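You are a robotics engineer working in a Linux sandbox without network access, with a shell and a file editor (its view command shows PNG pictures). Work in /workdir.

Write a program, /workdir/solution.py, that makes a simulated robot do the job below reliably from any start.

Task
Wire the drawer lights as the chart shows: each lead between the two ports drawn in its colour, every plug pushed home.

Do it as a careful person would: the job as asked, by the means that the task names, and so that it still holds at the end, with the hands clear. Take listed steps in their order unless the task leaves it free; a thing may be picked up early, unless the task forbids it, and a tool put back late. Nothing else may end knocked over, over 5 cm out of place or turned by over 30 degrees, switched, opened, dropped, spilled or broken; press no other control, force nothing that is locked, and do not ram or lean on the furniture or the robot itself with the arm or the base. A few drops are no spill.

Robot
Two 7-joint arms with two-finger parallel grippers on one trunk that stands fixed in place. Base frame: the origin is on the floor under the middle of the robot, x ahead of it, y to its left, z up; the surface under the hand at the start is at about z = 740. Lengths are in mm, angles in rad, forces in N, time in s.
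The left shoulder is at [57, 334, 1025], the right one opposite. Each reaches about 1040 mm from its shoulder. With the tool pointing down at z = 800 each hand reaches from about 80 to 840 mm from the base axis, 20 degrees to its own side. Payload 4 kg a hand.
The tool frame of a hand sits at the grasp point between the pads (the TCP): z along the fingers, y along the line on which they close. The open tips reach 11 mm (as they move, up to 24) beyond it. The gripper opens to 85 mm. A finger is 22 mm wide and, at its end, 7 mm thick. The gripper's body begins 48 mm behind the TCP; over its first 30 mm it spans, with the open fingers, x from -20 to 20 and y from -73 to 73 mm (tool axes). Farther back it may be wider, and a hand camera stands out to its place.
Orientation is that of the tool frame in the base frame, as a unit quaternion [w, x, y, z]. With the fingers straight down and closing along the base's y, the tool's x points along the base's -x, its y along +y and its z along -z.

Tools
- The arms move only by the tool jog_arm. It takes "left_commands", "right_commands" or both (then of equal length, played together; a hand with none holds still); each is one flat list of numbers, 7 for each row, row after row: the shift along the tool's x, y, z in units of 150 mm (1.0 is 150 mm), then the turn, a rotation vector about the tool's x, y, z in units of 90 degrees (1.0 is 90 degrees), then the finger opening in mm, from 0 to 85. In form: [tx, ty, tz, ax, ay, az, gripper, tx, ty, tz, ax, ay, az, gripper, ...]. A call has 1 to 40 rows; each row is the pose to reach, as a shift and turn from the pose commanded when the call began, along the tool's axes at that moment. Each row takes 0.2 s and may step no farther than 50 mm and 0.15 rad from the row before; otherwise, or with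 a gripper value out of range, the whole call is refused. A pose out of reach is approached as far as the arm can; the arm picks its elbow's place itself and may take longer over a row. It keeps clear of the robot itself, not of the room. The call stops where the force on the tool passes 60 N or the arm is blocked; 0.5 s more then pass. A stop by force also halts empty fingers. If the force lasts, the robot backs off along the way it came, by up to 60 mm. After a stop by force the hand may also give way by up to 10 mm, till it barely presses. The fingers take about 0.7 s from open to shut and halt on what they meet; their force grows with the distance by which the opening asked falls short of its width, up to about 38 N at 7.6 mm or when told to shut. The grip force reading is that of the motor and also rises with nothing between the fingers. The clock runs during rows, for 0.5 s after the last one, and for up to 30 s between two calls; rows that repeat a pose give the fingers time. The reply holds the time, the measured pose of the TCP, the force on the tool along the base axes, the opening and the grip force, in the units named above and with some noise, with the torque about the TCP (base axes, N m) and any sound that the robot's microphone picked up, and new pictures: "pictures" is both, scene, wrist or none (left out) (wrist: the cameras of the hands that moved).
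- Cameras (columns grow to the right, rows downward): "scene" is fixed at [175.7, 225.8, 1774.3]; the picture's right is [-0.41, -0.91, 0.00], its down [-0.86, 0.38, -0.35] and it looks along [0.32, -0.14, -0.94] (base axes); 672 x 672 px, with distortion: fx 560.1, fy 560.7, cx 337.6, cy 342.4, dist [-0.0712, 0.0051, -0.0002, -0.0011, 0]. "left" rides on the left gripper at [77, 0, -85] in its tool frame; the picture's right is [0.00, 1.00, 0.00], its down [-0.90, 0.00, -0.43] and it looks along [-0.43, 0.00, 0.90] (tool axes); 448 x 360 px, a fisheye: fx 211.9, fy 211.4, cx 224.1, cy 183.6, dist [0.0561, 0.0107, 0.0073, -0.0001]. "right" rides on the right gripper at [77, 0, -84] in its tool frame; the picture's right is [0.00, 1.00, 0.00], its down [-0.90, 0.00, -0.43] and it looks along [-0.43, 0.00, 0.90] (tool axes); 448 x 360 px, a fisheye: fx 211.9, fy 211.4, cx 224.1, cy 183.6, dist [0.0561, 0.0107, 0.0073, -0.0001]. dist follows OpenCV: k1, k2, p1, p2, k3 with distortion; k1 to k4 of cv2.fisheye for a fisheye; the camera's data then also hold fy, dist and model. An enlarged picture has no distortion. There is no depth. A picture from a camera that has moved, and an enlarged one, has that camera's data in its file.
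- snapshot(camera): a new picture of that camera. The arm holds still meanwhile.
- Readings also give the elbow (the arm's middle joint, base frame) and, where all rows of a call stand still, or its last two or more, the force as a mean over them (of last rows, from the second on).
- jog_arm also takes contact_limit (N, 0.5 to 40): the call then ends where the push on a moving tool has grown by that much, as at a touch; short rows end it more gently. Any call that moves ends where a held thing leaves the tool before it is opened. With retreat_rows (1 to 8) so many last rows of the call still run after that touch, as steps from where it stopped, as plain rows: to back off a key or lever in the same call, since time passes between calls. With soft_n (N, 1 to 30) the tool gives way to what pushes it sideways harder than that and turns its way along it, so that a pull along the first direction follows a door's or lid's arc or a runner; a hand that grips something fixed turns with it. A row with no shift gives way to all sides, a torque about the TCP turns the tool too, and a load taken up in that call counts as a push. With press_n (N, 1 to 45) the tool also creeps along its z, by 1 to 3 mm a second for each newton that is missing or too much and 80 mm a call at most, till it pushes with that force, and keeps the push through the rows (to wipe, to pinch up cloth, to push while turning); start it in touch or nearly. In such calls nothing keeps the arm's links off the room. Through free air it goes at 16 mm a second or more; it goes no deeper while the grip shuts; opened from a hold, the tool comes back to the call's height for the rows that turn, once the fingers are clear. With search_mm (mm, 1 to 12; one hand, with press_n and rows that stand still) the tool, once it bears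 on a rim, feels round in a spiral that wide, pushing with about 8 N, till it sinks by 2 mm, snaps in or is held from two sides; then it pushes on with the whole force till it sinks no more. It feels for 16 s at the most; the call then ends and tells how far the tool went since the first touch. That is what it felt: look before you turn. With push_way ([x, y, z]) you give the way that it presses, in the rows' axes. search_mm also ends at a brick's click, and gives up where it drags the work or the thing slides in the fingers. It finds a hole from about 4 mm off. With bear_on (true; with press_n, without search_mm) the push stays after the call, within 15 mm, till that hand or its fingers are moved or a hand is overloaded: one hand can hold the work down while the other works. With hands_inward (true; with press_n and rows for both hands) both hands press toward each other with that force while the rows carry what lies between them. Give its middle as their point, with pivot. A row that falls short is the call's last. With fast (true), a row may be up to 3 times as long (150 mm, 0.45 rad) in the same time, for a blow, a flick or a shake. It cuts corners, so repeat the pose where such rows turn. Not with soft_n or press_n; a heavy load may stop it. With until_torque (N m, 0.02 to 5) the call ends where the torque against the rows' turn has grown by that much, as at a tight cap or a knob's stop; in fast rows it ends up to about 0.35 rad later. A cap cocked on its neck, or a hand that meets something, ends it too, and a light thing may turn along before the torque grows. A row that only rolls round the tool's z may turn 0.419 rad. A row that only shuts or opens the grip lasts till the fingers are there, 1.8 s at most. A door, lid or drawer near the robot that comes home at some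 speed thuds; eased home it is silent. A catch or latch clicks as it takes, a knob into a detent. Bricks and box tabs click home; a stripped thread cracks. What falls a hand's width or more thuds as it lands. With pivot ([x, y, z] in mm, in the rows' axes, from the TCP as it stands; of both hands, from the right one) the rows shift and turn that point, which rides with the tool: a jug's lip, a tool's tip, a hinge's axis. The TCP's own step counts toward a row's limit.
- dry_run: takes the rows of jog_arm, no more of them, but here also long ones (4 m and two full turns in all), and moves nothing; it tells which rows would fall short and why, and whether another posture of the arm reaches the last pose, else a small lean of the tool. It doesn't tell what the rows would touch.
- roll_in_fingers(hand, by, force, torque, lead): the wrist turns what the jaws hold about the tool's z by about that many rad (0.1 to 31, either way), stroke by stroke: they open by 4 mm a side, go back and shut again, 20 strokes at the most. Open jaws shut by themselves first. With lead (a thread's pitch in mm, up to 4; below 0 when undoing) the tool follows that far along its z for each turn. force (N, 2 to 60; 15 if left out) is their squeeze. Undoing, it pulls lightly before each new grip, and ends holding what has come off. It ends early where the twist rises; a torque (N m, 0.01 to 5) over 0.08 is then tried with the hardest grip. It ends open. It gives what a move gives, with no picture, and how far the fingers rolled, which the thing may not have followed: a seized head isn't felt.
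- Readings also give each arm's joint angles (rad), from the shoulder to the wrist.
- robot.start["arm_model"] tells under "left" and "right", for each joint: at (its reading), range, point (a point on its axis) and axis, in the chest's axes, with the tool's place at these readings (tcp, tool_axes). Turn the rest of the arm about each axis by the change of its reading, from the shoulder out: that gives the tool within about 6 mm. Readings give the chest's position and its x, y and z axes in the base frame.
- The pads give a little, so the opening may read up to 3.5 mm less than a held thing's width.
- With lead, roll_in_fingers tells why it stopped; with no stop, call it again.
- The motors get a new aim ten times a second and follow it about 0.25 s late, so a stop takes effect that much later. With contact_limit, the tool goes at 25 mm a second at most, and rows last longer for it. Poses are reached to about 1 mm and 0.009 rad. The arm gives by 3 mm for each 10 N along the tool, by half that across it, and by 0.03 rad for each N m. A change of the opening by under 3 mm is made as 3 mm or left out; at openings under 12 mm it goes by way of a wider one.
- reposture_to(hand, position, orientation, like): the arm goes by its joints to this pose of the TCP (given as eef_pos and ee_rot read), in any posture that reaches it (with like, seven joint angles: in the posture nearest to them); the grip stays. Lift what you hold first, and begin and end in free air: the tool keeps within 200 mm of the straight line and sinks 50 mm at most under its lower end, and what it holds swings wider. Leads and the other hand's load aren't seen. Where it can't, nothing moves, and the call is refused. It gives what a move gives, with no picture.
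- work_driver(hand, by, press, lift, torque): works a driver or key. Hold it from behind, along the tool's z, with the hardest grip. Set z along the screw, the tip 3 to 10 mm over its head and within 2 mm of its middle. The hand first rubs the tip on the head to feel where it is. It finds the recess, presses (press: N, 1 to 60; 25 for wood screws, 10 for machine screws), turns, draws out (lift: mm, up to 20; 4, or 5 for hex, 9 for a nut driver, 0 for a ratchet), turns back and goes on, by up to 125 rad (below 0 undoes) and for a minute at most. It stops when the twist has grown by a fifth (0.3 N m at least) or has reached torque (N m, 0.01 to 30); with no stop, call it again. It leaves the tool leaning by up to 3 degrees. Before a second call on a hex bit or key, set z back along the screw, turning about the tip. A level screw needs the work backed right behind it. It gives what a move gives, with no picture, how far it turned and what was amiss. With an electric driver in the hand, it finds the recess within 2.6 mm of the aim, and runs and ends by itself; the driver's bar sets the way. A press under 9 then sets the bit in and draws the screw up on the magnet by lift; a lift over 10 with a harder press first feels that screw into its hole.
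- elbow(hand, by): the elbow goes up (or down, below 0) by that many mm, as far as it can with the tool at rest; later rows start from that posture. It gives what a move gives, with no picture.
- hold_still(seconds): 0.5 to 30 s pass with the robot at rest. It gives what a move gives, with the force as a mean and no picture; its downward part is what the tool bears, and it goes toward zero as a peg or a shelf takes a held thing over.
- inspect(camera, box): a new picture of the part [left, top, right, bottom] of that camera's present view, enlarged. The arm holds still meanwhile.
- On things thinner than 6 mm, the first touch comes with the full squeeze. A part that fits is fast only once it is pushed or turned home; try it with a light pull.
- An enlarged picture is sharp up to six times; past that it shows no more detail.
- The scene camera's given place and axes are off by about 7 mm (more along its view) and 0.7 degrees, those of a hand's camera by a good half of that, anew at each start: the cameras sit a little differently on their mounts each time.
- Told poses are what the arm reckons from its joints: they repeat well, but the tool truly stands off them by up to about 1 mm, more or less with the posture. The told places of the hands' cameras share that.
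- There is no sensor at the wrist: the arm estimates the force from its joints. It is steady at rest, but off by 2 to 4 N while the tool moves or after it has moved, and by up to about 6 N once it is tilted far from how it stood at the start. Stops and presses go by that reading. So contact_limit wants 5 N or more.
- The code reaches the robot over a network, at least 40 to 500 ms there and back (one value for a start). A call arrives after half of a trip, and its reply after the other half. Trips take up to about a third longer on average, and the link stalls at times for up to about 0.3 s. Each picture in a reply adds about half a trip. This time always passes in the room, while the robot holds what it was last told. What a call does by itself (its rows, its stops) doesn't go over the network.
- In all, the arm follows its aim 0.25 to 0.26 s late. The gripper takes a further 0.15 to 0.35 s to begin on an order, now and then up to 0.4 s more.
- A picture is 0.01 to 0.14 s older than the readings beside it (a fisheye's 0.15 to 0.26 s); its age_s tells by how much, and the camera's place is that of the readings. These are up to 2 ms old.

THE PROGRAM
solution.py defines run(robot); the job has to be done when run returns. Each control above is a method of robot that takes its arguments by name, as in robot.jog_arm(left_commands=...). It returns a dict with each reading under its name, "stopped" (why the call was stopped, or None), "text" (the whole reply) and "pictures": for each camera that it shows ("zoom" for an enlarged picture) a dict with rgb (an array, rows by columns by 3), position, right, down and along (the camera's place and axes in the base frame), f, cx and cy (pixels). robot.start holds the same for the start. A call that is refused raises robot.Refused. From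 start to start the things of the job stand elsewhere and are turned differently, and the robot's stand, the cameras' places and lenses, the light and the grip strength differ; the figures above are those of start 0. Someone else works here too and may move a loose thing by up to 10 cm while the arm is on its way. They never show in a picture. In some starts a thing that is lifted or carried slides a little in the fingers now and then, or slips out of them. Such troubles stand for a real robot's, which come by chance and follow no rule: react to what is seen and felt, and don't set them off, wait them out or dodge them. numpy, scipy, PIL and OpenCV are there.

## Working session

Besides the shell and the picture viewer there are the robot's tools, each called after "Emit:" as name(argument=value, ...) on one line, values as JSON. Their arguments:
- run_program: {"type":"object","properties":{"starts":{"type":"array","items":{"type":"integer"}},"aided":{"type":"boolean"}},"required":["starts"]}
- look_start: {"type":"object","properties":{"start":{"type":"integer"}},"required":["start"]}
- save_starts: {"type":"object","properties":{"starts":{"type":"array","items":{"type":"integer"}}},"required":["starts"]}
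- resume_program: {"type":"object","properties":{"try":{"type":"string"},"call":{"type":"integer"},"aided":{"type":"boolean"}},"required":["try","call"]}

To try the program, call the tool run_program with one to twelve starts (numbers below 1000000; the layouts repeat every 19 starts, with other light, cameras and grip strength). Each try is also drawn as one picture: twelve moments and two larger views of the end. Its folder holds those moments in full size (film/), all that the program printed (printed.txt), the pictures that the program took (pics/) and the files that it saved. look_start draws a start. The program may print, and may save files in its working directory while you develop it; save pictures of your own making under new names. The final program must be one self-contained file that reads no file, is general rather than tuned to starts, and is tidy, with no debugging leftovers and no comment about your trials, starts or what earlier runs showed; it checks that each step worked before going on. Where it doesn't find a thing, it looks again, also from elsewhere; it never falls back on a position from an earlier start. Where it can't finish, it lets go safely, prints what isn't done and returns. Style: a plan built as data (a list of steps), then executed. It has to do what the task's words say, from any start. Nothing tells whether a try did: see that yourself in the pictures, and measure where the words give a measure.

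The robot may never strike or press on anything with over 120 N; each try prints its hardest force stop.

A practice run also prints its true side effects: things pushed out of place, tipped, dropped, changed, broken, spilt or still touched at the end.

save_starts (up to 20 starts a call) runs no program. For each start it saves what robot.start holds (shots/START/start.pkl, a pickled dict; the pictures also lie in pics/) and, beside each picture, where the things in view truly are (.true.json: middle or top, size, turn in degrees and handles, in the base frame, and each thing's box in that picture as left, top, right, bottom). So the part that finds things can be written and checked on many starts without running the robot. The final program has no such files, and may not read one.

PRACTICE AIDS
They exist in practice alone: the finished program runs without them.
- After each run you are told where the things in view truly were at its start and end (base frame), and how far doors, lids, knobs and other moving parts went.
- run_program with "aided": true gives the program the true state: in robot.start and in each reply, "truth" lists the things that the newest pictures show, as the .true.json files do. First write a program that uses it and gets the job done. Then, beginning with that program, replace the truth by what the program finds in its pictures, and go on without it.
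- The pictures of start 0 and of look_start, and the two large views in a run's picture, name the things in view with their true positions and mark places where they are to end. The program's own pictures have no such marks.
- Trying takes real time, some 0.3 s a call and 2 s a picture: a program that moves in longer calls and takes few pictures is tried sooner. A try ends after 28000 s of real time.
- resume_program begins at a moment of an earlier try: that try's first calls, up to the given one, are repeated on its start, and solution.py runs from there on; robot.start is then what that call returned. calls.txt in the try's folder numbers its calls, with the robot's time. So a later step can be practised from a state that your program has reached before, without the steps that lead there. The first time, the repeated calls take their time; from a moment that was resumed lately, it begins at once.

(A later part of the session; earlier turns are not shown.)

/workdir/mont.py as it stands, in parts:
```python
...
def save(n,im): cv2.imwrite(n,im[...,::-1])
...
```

Emit:
run_program(starts=[3800,3801,3803,3804,3807,3808,3811,3812,3814,3815,3817,3818])

```text
start 3800: the program ran to its end; ended at 1596 s after 736 calls; force stops 0; side effects: none; picture: runs/048_start3800/film.png
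truly, at the start (base frame, mm): orange lead middle [429.0, 290.0, 743.0]; orange plug middle [539.0, 273.0, 746.0], turned -116.0 degrees; orange plug middle [518.0, 232.0, 746.0], turned -116.0 degrees; red lead middle [479.0, 410.0, 743.0]; red plug middle [566.0, 477.0, 746.0], turned -64.0 degrees; red plug middle [585.0, 435.0, 746.0], turned -65.0 degrees; yellow lead middle [413.0, 14.0, 743.0]; yellow plug middle [507.0, 69.0, 746.0], turned -72.0 degrees; yellow plug middle [521.0, 25.0, 746.0], turned -72.0 degrees; blue lead middle [364.0, 364.0, 744.0]; blue plug middle [473.0, 354.0, 747.0], turned -106.0 degrees; blue plug middle [459.0, 309.0, 746.0], turned -110.0 degrees; green lead middle [447.0, -219.0, 743.0]; green plug middle [549.0, -177.0, 746.0], turned -80.0 degrees; green plug middle [557.0, -223.0, 746.0], turned -80.0 degrees; purple lead middle [434.0, 154.0, 743.0]
truly, at the end (base frame, mm): orange lead middle [538.0, 481.0, 756.0]; orange plug middle [642.0, 525.0, 774.0], turned -90.0 degrees; orange plug middle [642.0, 450.0, 774.0], turned -90.0 degrees; red lead middle [538.0, 369.0, 755.0]; red plug middle [642.0, 405.0, 774.0], turned -90.0 degrees; red plug middle [642.0, 325.0, 774.0], turned -90.0 degrees; yellow lead middle [551.0, 173.0, 756.0]; yellow plug middle [642.0, 280.0, 774.0], turned -89.0 degrees; yellow plug middle [642.0, 65.0, 774.0], turned -90.0 degrees; blue lead middle [545.0, 114.0, 756.0]; blue plug middle [642.0, 202.0, 774.0], turned -90.0 degrees; blue plug middle [642.0, 23.0, 774.0], turned -90.0 degrees; green lead middle [542.0, 57.0, 756.0]; green plug middle [642.0, 135.0, 774.0], turned -90.0 degrees; green plug middle [642.0, -19.0, 774.0], turned -91.0 degrees; purple lead middle [539.0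, -121.0, 757.0]
All leads are wired.

start 3801: the program ran to its end; ended at 1450 s after 725 calls; force stops 0; side effects: none; picture: runs/048_start3801/film.png
truly, at the start (base frame, mm): orange lead middle [347.0, 247.0, 743.0]; orange plug middle [456.0, 241.0, 746.0], turned -105.0 degrees; orange plug middle [444.0, 197.0, 746.0], turned -105.0 degrees; red lead middle [251.0, 501.0, 743.0]; red plug middle [357.0, 477.0, 746.0], turned -117.0 degrees; red plug middle [338.0, 433.0, 747.0], turned -115.0 degrees; yellow lead middle [310.0, 61.0, 743.0]; yellow plug middle [419.0, 58.0, 746.0], turned -104.0 degrees; yellow plug middle [408.0, 13.0, 746.0], turned -104.0 degrees; blue lead middle [326.0, 430.0, 743.0]; blue plug middle [435.0, 418.0, 746.0], turned -109.0 degrees; blue plug middle [420.0, 374.0, 746.0], turned -109.0 degrees; green lead middle [390.0, -130.0, 744.0]; green plug middle [497.0, -151.0, 746.0], turned -114.0 degrees; green plug middle [479.0, -193.0, 746.0], turned -113.0 degrees; purple lead middle [382.0, 98.0, 743.0]
truly, at the end (base frame, mm): orange lead middle [437.0, 490.0, 755.0]; orange plug middle [542.0, 525.0, 774.0], turned -90.0 degrees; orange plug middle [542.0, 450.0, 773.0], turned -90.0 degrees; red lead middle [437.0, 363.0, 756.0]; red plug middle [542.0, 405.0, 774.0], turned -90.0 degrees; red plug middle [542.0, 325.0, 774.0], turned -90.0 degrees; yellow lead middle [451.0, 172.0, 755.0]; yellow plug middle [542.0, 280.0, 774.0], turned -89.0 degrees; yellow plug middle [542.0, 65.0, 774.0], turned -91.0 degrees; blue lead middle [445.0, 113.0, 756.0]; blue plug middle [542.0, 202.0, 774.0], turned -89.0 degrees; blue plug middle [542.0, 23.0, 774.0], turned -91.0 degrees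; green lead middle [442.0, 59.0, 757.0]; green plug middle [542.0, 135.0, 774.0], turned -90.0 degrees; green plug middle [542.0, -19.0, 773.0], turned -90.0 degrees; purple lead middle [439.0, -113.0, 756.0]
All leads are wired.

start 3803: the program ran to its end; ended at 1740 s after 794 calls; force stops 0; side effects: none; picture: runs/048_start3803/film.png
truly, at the start (base frame, mm): orange lead middle [418.0, 179.0, 744.0]; orange plug middle [524.0, 156.0, 746.0], turned -115.0 degrees; orange plug middle [513.0, 135.0, 747.0], turned -103.0 degrees; red lead middle [493.0, 316.0, 743.0]; red plug middle [573.0, 391.0, 746.0], turned -58.0 degrees; red plug middle [596.0, 352.0, 746.0], turned -61.0 degrees; yellow lead middle [437.0, -79.0, 744.0]; yellow plug middle [547.0, -82.0, 746.0], turned -104.0 degrees; yellow plug middle [534.0, -127.0, 746.0], turned -103.0 degrees; blue lead middle [495.0, 222.0, 744.0]; blue plug middle [603.0, 209.0, 746.0], turned -108.0 degrees; blue plug middle [588.0, 166.0, 746.0], turned -111.0 degrees; green lead middle [346.0, -211.0, 743.0]; green plug middle [451.0, -181.0, 746.0], turned -86.0 degrees; green plug middle [454.0, -227.0, 746.0], turned -86.0 degrees; purple lead middle [486.0, 133.0, 743.0]
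truly, at the end (base frame, mm): orange lead middle [538.0, 389.0, 755.0]; orange plug middle [642.0, 425.0, 774.0], turned -90.0 degrees; orange plug middle [642.0, 350.0, 774.0], turned -90.0 degrees; red lead middle [537.0, 263.0, 755.0]; red plug middle [642.0, 305.0, 774.0], turned -90.0 degrees; red plug middle [642.0, 225.0, 774.0], turned -90.0 degrees; yellow lead middle [551.0, 72.0, 755.0]; yellow plug middle [642.0, 179.0, 774.0], turned -89.0 degrees; yellow plug middle [642.0, -35.0, 774.0], turned -91.0 degrees; blue lead middle [546.0, 13.0, 755.0]; blue plug middle [642.0, 101.0, 774.0], turned -89.0 degrees; blue plug middle [642.0, -77.0, 774.0], turned -90.0 degrees; green lead middle [542.0, -41.0, 756.0]; green plug middle [642.0, 35.0, 774.0], turned -90.0 degrees; green plug middle [642.0, -119.0, 774.0], turned -90.0 degrees; purple lead middle [539.0, -219.0, 757.0]
the first black plug: the yellow lead came along with it
All leads are wired.

start 3804: the program ran to its end; ended at 1860 s after 800 calls; force stops 0; side effects: none; picture: runs/048_start3804/film.png
truly, at the start (base frame, mm): orange lead middle [364.0, 133.0, 743.0]; orange plug middle [474.0, 137.0, 746.0], turned -100.0 degrees; orange plug middle [466.0, 92.0, 746.0], turned -100.0 degrees; red lead middle [270.0, 300.0, 743.0]; red plug middle [378.0, 321.0, 746.0], turned -91.0 degrees; red plug middle [377.0, 275.0, 747.0], turned -91.0 degrees; yellow lead middle [297.0, -118.0, 743.0]; yellow plug middle [406.0, -113.0, 746.0], turned -99.0 degrees; yellow plug middle [399.0, -158.0, 746.0], turned -99.0 degrees; blue lead middle [404.0, 261.0, 743.0]; blue plug middle [510.0, 288.0, 746.0], turned -88.0 degrees; blue plug middle [511.0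, 242.0, 746.0], turned -88.0 degrees; green lead middle [247.0, -240.0, 743.0]; green plug middle [357.0, -233.0, 747.0], turned -98.0 degrees; green plug middle [349.0, -280.0, 746.0], turned -98.0 degrees; purple lead middle [361.0, -83.0, 743.0]
truly, at the end (base frame, mm): orange lead middle [438.0, 340.0, 755.0]; orange plug middle [542.0, 375.0, 774.0], turned -90.0 degrees; orange plug middle [542.0, 300.0, 774.0], turned -90.0 degrees; red lead middle [437.0, 213.0, 755.0]; red plug middle [542.0, 255.0, 774.0], turned -90.0 degrees; red plug middle [542.0, 175.0, 774.0], turned -90.0 degrees; yellow lead middle [451.0, 23.0, 756.0]; yellow plug middle [542.0, 130.0, 774.0], turned -89.0 degrees; yellow plug middle [542.0, -85.0, 774.0], turned -91.0 degrees; blue lead middle [446.0, -36.0, 755.0]; blue plug middle [542.0, 52.0, 774.0], turned -90.0 degrees; blue plug middle [542.0, -127.0, 774.0], turned -90.0 degrees; green lead middle [443.0, -93.0, 756.0]; green plug middle [542.0, -15.0, 775.0], turned -90.0 degrees; green plug middle [542.0, -169.0, 774.0], turned -90.0 degrees; purple lead middle [448.0, -239.0, 756.0]
the first black plug: the green lead came along with it
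All leads are wired.

start 3807: the program ran to its end; ended at 1721 s after 759 calls; force stops 0; side effects: none; picture: runs/048_start3807/film.png
truly, at the start (base frame, mm): orange lead middle [400.0, 241.0, 743.0]; orange plug middle [506.0, 260.0, 746.0], turned -88.0 degrees; orange plug middle [508.0, 214.0, 746.0], turned -88.0 degrees; red lead middle [303.0, 451.0, 743.0]; red plug middle [346.0, 550.0, 746.0], turned -39.0 degrees; red plug middle [392.0, 521.0, 746.0], turned -41.0 degrees; yellow lead middle [305.0, -1.0, 743.0]; yellow plug middle [412.0, 24.0, 746.0], turned -89.0 degrees; yellow plug middle [413.0, -22.0, 746.0], turned -89.0 degrees; blue lead middle [318.0, 381.0, 744.0]; blue plug middle [421.0, 328.0, 746.0], turned -124.0 degrees; blue plug middle [390.0, 314.0, 746.0], turned -114.0 degrees; green lead middle [402.0, -258.0, 743.0]; green plug middle [494.0, -200.0, 746.0], turned -70.0 degrees; green plug middle [510.0, -243.0, 746.0], turned -70.0 degrees; purple lead middle [339.0, 161.0, 743.0]
truly, at the end (base frame, mm): orange lead middle [438.0, 496.0, 755.0]; orange plug middle [542.0, 525.0, 774.0], turned -90.0 degrees; orange plug middle [542.0, 450.0, 774.0], turned -90.0 degrees; red lead middle [441.0, 361.0, 759.0]; red plug middle [542.0, 405.0, 774.0], turned 90.0 degrees; red plug middle [542.0, 325.0, 773.0], turned 90.0 degrees; yellow lead middle [451.0, 172.0, 755.0]; yellow plug middle [542.0, 279.0, 774.0], turned -89.0 degrees; yellow plug middle [542.0, 65.0, 774.0], turned -91.0 degrees; blue lead middle [446.0, 114.0, 755.0]; blue plug middle [542.0, 202.0, 774.0], turned -89.0 degrees; blue plug middle [542.0, 23.0, 774.0], turned -90.0 degrees; green lead middle [442.0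, 60.0, 756.0]; green plug middle [542.0, 135.0, 774.0], turned -90.0 degrees; green plug middle [542.0, -19.0, 774.0], turned -90.0 degrees; purple lead middle [439.0, -117.0, 756.0]
All leads are wired.

start 3808: the program ran to its end; ended at 1625 s after 763 calls; force stops 0; side effects: none; picture: runs/048_start3808/film.png
truly, at the start (base frame, mm): orange lead middle [289.0, 174.0, 745.0]; orange plug middle [397.0, 160.0, 747.0], turned -109.0 degrees; orange plug middle [376.0, 102.0, 747.0], turned -119.0 degrees; red lead middle [291.0, 423.0, 743.0]; red plug middle [395.0, 389.0, 746.0], turned -120.0 degrees; red plug middle [372.0, 350.0, 746.0], turned -120.0 degrees; yellow lead middle [304.0, -84.0, 743.0]; yellow plug middle [406.0, -45.0, 746.0], turned -81.0 degrees; yellow plug middle [413.0, -90.0, 746.0], turned -81.0 degrees; blue lead middle [320.0, 180.0, 744.0]; blue plug middle [400.0, 253.0, 746.0], turned -63.0 degrees; blue plug middle [427.0, 213.0, 746.0], turned -60.0 degrees; green lead middle [404.0, -347.0, 743.0]; green plug middle [487.0, -276.0, 746.0], turned -62.0 degrees; green plug middle [509.0, -317.0, 746.0], turned -62.0 degrees; purple lead middle [404.0, 104.0, 743.0]
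truly, at the end (base frame, mm): orange lead middle [438.0, 390.0, 755.0]; orange plug middle [542.0, 425.0, 774.0], turned -90.0 degrees; orange plug middle [542.0, 350.0, 774.0], turned -90.0 degrees; red lead middle [438.0, 268.0, 754.0]; red plug middle [542.0, 305.0, 774.0], turned -90.0 degrees; red plug middle [542.0, 225.0, 774.0], turned -90.0 degrees; yellow lead middle [451.0, 72.0, 755.0]; yellow plug middle [542.0, 180.0, 774.0], turned -89.0 degrees; yellow plug middle [542.0, -35.0, 774.0], turned -91.0 degrees; blue lead middle [457.0, 12.0, 759.0]; blue plug middle [542.0, 102.0, 774.0], turned 91.0 degrees; blue plug middle [542.0, -77.0, 774.0], turned 90.0 degrees; green lead middle [443.0, -43.0, 755.0]; green plug middle [542.0, 35.0, 774.0], turned -90.0 degrees; green plug middle [542.0, -119.0, 774.0], turned -90.0 degrees; purple lead middle [439.0, -218.0, 756.0]
All leads are wired.

start 3811: the program ran to its end; ended at 1888 s after 809 calls; force stops 0; side effects: none; picture: runs/048_start3811/film.png
truly, at the start (base frame, mm): orange lead middle [550.0, 182.0, 744.0]; orange plug middle [653.0, 218.0, 746.0], turned -83.0 degrees; orange plug middle [660.0, 175.0, 746.0], turned -85.0 degrees; red lead middle [476.0, 434.0, 743.0]; red plug middle [581.0, 465.0, 746.0], turned -86.0 degrees; red plug middle [585.0, 419.0, 746.0], turned -86.0 degrees; yellow lead middle [522.0, 3.0, 743.0]; yellow plug middle [628.0, 32.0, 746.0], turned -87.0 degrees; yellow plug middle [630.0, -14.0, 746.0], turned -87.0 degrees; blue lead middle [482.0, 296.0, 743.0]; blue plug middle [591.0, 308.0, 746.0], turned -96.0 degrees; blue plug middle [586.0, 263.0, 746.0], turned -96.0 degrees; green lead middle [504.0, -256.0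, 745.0]; green plug middle [616.0, -282.0, 746.0], turned -114.0 degrees; green plug middle [576.0, -337.0, 746.0], turned -122.0 degrees; purple lead middle [539.0, 137.0, 744.0]
truly, at the end (base frame, mm): orange lead middle [588.0, 440.0, 755.0]; orange plug middle [692.0, 475.0, 774.0], turned -90.0 degrees; orange plug middle [692.0, 400.0, 774.0], turned -90.0 degrees; red lead middle [588.0, 318.0, 755.0]; red plug middle [692.0, 355.0, 774.0], turned -90.0 degrees; red plug middle [692.0, 275.0, 774.0], turned -90.0 degrees; yellow lead middle [601.0, 122.0, 755.0]; yellow plug middle [692.0, 230.0, 774.0], turned -89.0 degrees; yellow plug middle [692.0, 15.0, 773.0], turned -90.0 degrees; blue lead middle [595.0, 64.0, 756.0]; blue plug middle [692.0, 152.0, 774.0], turned -90.0 degrees; blue plug middle [692.0, -27.0, 773.0], turned -90.0 degrees; green lead middle [592.0, 8.0, 756.0]; green plug middle [692.0, 85.0, 773.0], turned -90.0 degrees; green plug middle [692.0, -69.0, 774.0], turned -90.0 degrees; purple lead middle [589.0, -169.0, 756.0]
making room for the black lead: the fingers shut to 0 mm, not on the green plug alone
All leads are wired.

start 3812: the program ran to its end; ended at 1561 s after 746 calls; force stops 0; side effects: none; picture: runs/048_start3812/film.png
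truly, at the start (base frame, mm): orange lead middle [379.0, 86.0, 743.0]; orange plug middle [461.0, 158.0, 747.0], turned -61.0 degrees; orange plug middle [483.0, 118.0, 746.0], turned -61.0 degrees; red lead middle [312.0, 404.0, 743.0]; red plug middle [411.0, 357.0, 746.0], turned -127.0 degrees; red plug middle [383.0, 321.0, 746.0], turned -127.0 degrees; yellow lead middle [424.0, -87.0, 744.0]; yellow plug middle [530.0, -82.0, 746.0], turned -94.0 degrees; yellow plug middle [527.0, -128.0, 746.0], turned -94.0 degrees; blue lead middle [450.0, 180.0, 743.0]; blue plug middle [536.0, 178.0, 746.0], turned -72.0 degrees; blue plug middle [550.0, 135.0, 746.0], turned -72.0 degrees; green lead middle [446.0, -258.0, 743.0]; green plug middle [547.0, -302.0, 746.0], turned -126.0 degrees; green plug middle [520.0, -339.0, 746.0], turned -126.0 degrees; purple lead middle [453.0, -50.0, 743.0]
truly, at the end (base frame, mm): orange lead middle [488.0, 385.0, 756.0]; orange plug middle [592.0, 425.0, 774.0], turned -91.0 degrees; orange plug middle [592.0, 350.0, 774.0], turned -90.0 degrees; red lead middle [487.0, 263.0, 756.0]; red plug middle [592.0, 305.0, 774.0], turned -90.0 degrees; red plug middle [592.0, 225.0, 774.0], turned -90.0 degrees; yellow lead middle [502.0, 76.0, 757.0]; yellow plug middle [592.0, 180.0, 774.0], turned -89.0 degrees; yellow plug middle [592.0, -35.0, 774.0], turned -90.0 degrees; blue lead middle [504.0, 30.0, 755.0]; blue plug middle [592.0, 102.0, 774.0], turned -90.0 degrees; blue plug middle [592.0, -77.0, 774.0], turned -90.0 degrees; green lead middle [492.0, -42.0, 757.0]; green plug middle [592.0, 35.0, 774.0], turned -90.0 degrees; green plug middle [592.0, -119.0, 774.0], turned -90.0 degrees; purple lead middle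 [489.0, -217.0, 756.0]
All leads are wired.

start 3814: the program ran to its end; ended at 1428 s after 741 calls; force stops 0; side effects: none; picture: runs/048_start3814/film.png
truly, at the start (base frame, mm): orange lead middle [380.0, 206.0, 743.0]; orange plug middle [490.0, 208.0, 746.0], turned -101.0 degrees; orange plug middle [481.0, 163.0, 746.0], turned -101.0 degrees; red lead middle [376.0, 523.0, 743.0]; red plug middle [476.0, 477.0, 746.0], turned -127.0 degrees; red plug middle [448.0, 441.0, 746.0], turned -127.0 degrees; yellow lead middle [334.0, -37.0, 745.0]; yellow plug middle [437.0, -34.0, 746.0], turned -105.0 degrees; yellow plug middle [440.0, -75.0, 746.0], turned -96.0 degrees; blue lead middle [387.0, 283.0, 743.0]; blue plug middle [485.0, 331.0, 746.0], turned -76.0 degrees; blue plug middle [496.0, 286.0, 746.0], turned -76.0 degrees; green lead middle [326.0, -291.0, 743.0]; green plug middle [433.0, -268.0, 746.0], turned -90.0 degrees; green plug middle [432.0, -314.0, 746.0], turned -90.0 degrees; purple lead middle [386.0, 33.0, 744.0]
truly, at the end (base frame, mm): orange lead middle [438.0, 439.0, 756.0]; orange plug middle [542.0, 475.0, 774.0], turned -90.0 degrees; orange plug middle [542.0, 400.0, 774.0], turned -90.0 degrees; red lead middle [438.0, 318.0, 754.0]; red plug middle [542.0, 355.0, 774.0], turned -90.0 degrees; red plug middle [542.0, 275.0, 774.0], turned -90.0 degrees; yellow lead middle [469.0, 123.0, 760.0]; yellow plug middle [542.0, 229.0, 774.0], turned 91.0 degrees; yellow plug middle [542.0, 15.0, 774.0], turned 89.0 degrees; blue lead middle [446.0, 62.0, 755.0]; blue plug middle [542.0, 152.0, 774.0], turned -89.0 degrees; blue plug middle [542.0, -27.0, 774.0], turned -91.0 degrees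; green lead middle [442.0, 10.0, 757.0]; green plug middle [542.0, 85.0, 774.0], turned -90.0 degrees; green plug middle [542.0, -69.0, 774.0], turned -90.0 degrees; purple lead middle [439.0, -168.0, 757.0]
All leads are wired.

start 3815: the program ran to its end; ended at 1494 s after 706 calls; force stops 0; side effects: none; picture: runs/048_start3815/film.png
truly, at the start (base frame, mm): orange lead middle [400.0, 86.0, 743.0]; orange plug middle [488.0, 150.0, 746.0], turned -67.0 degrees; orange plug middle [508.0, 109.0, 746.0], turned -67.0 degrees; red lead middle [251.0, 383.0, 743.0]; red plug middle [357.0, 409.0, 746.0], turned -88.0 degrees; red plug middle [358.0, 363.0, 746.0], turned -88.0 degrees; yellow lead middle [396.0, -106.0, 743.0]; yellow plug middle [488.0, -47.0, 746.0], turned -69.0 degrees; yellow plug middle [504.0, -90.0, 746.0], turned -69.0 degrees; blue lead middle [281.0, 182.0, 743.0]; blue plug middle [361.0, 256.0, 746.0], turned -60.0 degrees; blue plug middle [384.0, 216.0, 746.0], turned -60.0 degrees; green lead middle [338.0, -308.0, 743.0]; green plug middle [443.0, -275.0, 746.0], turned -84.0 degrees; green plug middle [447.0, -321.0, 746.0], turned -84.0 degrees; purple lead middle [341.0, 67.0, 744.0]
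truly, at the end (base frame, mm): orange lead middle [438.0, 386.0, 756.0]; orange plug middle [542.0, 425.0, 774.0], turned -90.0 degrees; orange plug middle [542.0, 350.0, 774.0], turned -90.0 degrees; red lead middle [438.0, 267.0, 756.0]; red plug middle [542.0, 305.0, 774.0], turned -90.0 degrees; red plug middle [542.0, 225.0, 774.0], turned -90.0 degrees; yellow lead middle [451.0, 72.0, 756.0]; yellow plug middle [542.0, 180.0, 774.0], turned -90.0 degrees; yellow plug middle [542.0, -35.0, 774.0], turned -90.0 degrees; blue lead middle [445.0, 14.0, 756.0]; blue plug middle [542.0, 102.0, 774.0], turned -90.0 degrees; blue plug middle [542.0, -77.0, 774.0], turned -90.0 degrees; green lead middle [443.0, -43.0, 756.0]; green plug middle [542.0, 35.0, 774.0], turned -90.0 degrees; green plug middle [542.0, -119.0, 774.0], turned -90.0 degrees; purple lead middle [439.0, -217.0, 757.0]
All leads are wired.

start 3817: the program ran to its end; ended at 1690 s after 739 calls; force stops 0; side effects: none; picture: runs/048_start3817/film.png
truly, at the start (base frame, mm): orange lead middle [376.0, 101.0, 743.0]; orange plug middle [480.0, 133.0, 746.0], turned -85.0 degrees; orange plug middle [484.0, 87.0, 746.0], turned -85.0 degrees; red lead middle [430.0, 305.0, 743.0]; red plug middle [517.0, 372.0, 746.0], turned -64.0 degrees; red plug middle [537.0, 330.0, 746.0], turned -64.0 degrees; yellow lead middle [493.0, -53.0, 745.0]; yellow plug middle [600.0, -75.0, 746.0], turned -116.0 degrees; yellow plug middle [580.0, -116.0, 746.0], turned -116.0 degrees; blue lead middle [500.0, 208.0, 743.0]; blue plug middle [594.0, 264.0, 746.0], turned -72.0 degrees; blue plug middle [608.0, 220.0, 746.0], turned -72.0 degrees; green lead middle [417.0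, -338.0, 743.0]; green plug middle [518.0, -298.0, 746.0], turned -81.0 degrees; green plug middle [526.0, -343.0, 746.0], turned -81.0 degrees; purple lead middle [378.0, -38.0, 743.0]
truly, at the end (base frame, mm): orange lead middle [537.0, 390.0, 756.0]; orange plug middle [642.0, 425.0, 774.0], turned -90.0 degrees; orange plug middle [642.0, 350.0, 774.0], turned -90.0 degrees; red lead middle [538.0, 268.0, 755.0]; red plug middle [642.0, 305.0, 774.0], turned -90.0 degrees; red plug middle [642.0, 225.0, 775.0], turned -90.0 degrees; yellow lead middle [551.0, 72.0, 755.0]; yellow plug middle [642.0, 180.0, 774.0], turned -89.0 degrees; yellow plug middle [642.0, -35.0, 774.0], turned -90.0 degrees; blue lead middle [545.0, 14.0, 756.0]; blue plug middle [642.0, 102.0, 774.0], turned -89.0 degrees; blue plug middle [642.0, -77.0, 774.0], turned -90.0 degrees; green lead middle [542.0, -40.0, 757.0]; green plug middle [642.0, 35.0, 774.0], turned -90.0 degrees; green plug middle [642.0, -119.0, 774.0], turned -90.0 degrees; purple lead middle [539.0, -217.0, 756.0]
All leads are wired.

start 3818: the program ran to its end; ended at 1496 s after 726 calls; force stops 0; side effects: none; picture: runs/048_start3818/film.png
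truly, at the start (base frame, mm): orange lead middle [358.0, 260.0, 743.0]; orange plug middle [460.0, 298.0, 746.0], turned -82.0 degrees; orange plug middle [467.0, 253.0, 746.0], turned -82.0 degrees; red lead middle [365.0, 497.0, 743.0]; red plug middle [469.0, 531.0, 746.0], turned -84.0 degrees; red plug middle [474.0, 486.0, 746.0], turned -84.0 degrees; yellow lead middle [431.0, 57.0, 744.0]; yellow plug middle [533.0, 18.0, 746.0], turned -123.0 degrees; yellow plug middle [507.0, -21.0, 746.0], turned -124.0 degrees; blue lead middle [414.0, 391.0, 743.0]; blue plug middle [521.0, 411.0, 746.0], turned -92.0 degrees; blue plug middle [520.0, 365.0, 746.0], turned -92.0 degrees; green lead middle [433.0, -317.0, 743.0]; green plug middle [506.0, -235.0, 746.0], turned -54.0 degrees; green plug middle [533.0, -272.0, 746.0], turned -54.0 degrees; purple lead middle [348.0, 102.0, 743.0]
truly, at the end (base frame, mm): orange lead middle [488.0, 489.0, 756.0]; orange plug middle [592.0, 525.0, 774.0], turned -90.0 degrees; orange plug middle [592.0, 450.0, 774.0], turned -90.0 degrees; red lead middle [488.0, 368.0, 754.0]; red plug middle [592.0, 405.0, 774.0], turned -90.0 degrees; red plug middle [592.0, 325.0, 773.0], turned -90.0 degrees; yellow lead middle [501.0, 172.0, 755.0]; yellow plug middle [592.0, 279.0, 774.0], turned -89.0 degrees; yellow plug middle [592.0, 65.0, 774.0], turned -90.0 degrees; blue lead middle [495.0, 114.0, 756.0]; blue plug middle [592.0, 202.0, 774.0], turned -90.0 degrees; blue plug middle [592.0, 23.0, 774.0], turned -90.0 degrees; green lead middle [492.0, 58.0, 755.0]; green plug middle [592.0, 135.0, 774.0], turned -90.0 degrees; green plug middle [592.0, -19.0, 774.0], turned -90.0 degrees; purple lead middle [489.0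, -121.0, 757.0]
All leads are wired.
```

```bash
cd /workdir && md5sum solution.py final_048.py && ls runs/048_start3804/film runs/048_start3804 && ls runs/048_start3804/pics | sort -n | tail -4; cat mont.py | head -30
```

```text
34aaee8733cf161f58e4abb732f6756e  solution.py
34aaee8733cf161f58e4abb732f6756e  final_048.py
runs/048_start3804:
calls.txt
film
film.png
pics
printed.txt
solution.py

runs/048_start3804/film:
00_0s.png
01_60s.png
02_98s.png
03_160s.png
04_275s.png
05_394s.png
06_618s.png
07_836s.png
08_1039s.png
09_1303s.png
10_1545s.png
11_1860s.png
859_zoom.json
859_zoom.png
862_zoom.json
862_zoom.png
import sys,pickle,numpy as np,cv2
def mont(ims,cols):
    h=max(i.shape[0] for i in ims); w=max(i.shape[1] for i in ims)
    rows=(len(ims)+cols-1)//cols
    o=np.zeros((rows*h,cols*w,3),np.uint8)
    for k,i in enumerate(ims):
        o[k//cols*h:k//cols*h+i.shape[0],k%cols*w:k%cols*w+i.shape[1]]=i
    return o
def save(n,im): cv2.imwrite(n,im[...,::-1])
def load(n): return cv2.imread(n)[...,::-1].copy()
def S(i): return pickle.load(open(f'/workdir/shots/{i}/start.pkl','rb'))
import glob
def lastrun():
    return sorted(glob.glob('/workdir/runs/*'),key=lambda s:int(s.split('/')[-1].split('_')[0]))[-1]
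def LOG(r=None): return pickle.load(open((r or lastrun())+'/log.pkl','rb'))
def fit(im,w=448): return cv2.resize(im,(w,int(im.shape[0]*w/im.shape[1])),interpolation=cv2.INTER_AREA)
def REC(r):
    L=pickle.load(open(f'/workdir/runs/{r}/rec.pkl','rb'))
    return L
def pic(e,k='zoom'):
    p=dict(e[2]['pictures'][k]); p['rgb']=cv2.imdecode(p['rgb'],1); return p
def tag(im,t):
    im=im.copy(); cv2.putText(im,str(t),(4,16),0,.55,(0,0,0),3); cv2.putText(im,str(t),(4,16),0,.55,(255,255,0),1); return im
import re
def mounts(r):
    txt=open(f'/workdir/runs/{r}/dev.txt').read()
    return {h:np.array([float(x) for x in m.split()]) for h,m in re.findall(r'(left|right) mount \[(.*?)\]',txt)}
```

View /workdir/runs/048_start3804/film.png

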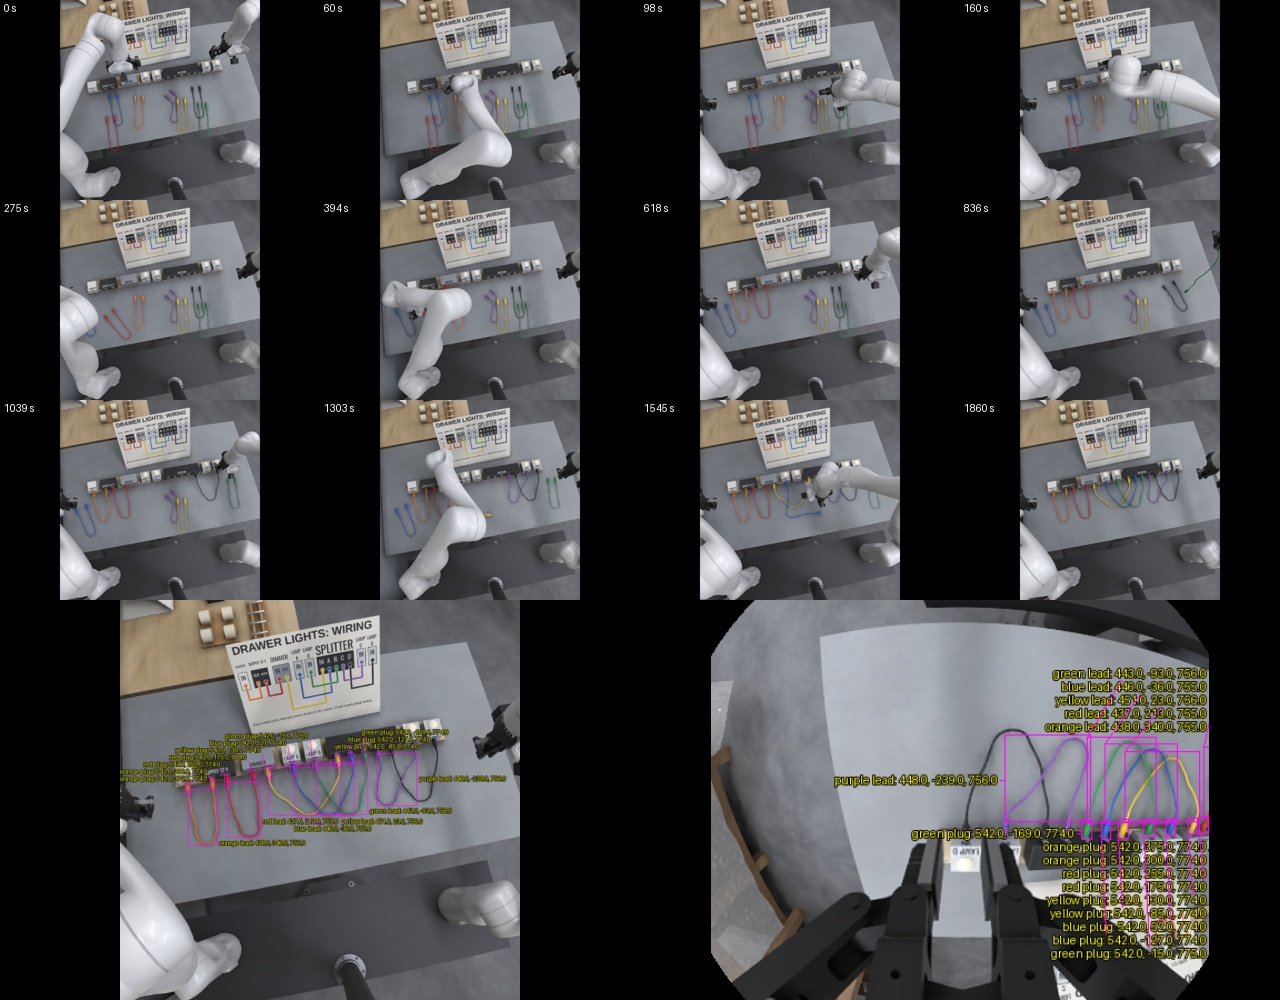

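```bash
cd /workdir && cat > ends.py <<'E'
import sys,glob,os
from PIL import Image,ImageDraw
ds=sorted(glob.glob(f'runs/{sys.argv[1]}_*'))
num=lambda f:int(os.path.basename(f).split('_')[0])
A=Image.new('RGB',(1800,450*((len(ds)+3)//4))); B=Image.new('RGB',(1800,150*((len(ds)+2)//3)))
for i,d in enumerate(ds):
    im=Image.open(sorted(glob.glob(d+'/film/*.png'))[-1]).convert('RGB').resize((450,450),Image.LANCZOS)
    ImageDraw.Draw(im).text((4,4),d[-4:],fill=(255,0,0)); A.paste(im,((i%4)*450,(i//4)*450))
    for k,f in enumerate(sorted(glob.glob(d+'/pics/*_zoom.png'),key=num)[-4:]):
        im=Image.open(f).convert('RGB').resize((148,148),Image.LANCZOS); ImageDraw.Draw(im).text((2,2),d[-4:],fill=(255,255,0))
        B.paste(im,((i%3)*600+k*149,(i//3)*150))
A.save('v/ends.png'); B.save('v/plugs.png')
E
python ends.py 048
```

```text
(no output)
```

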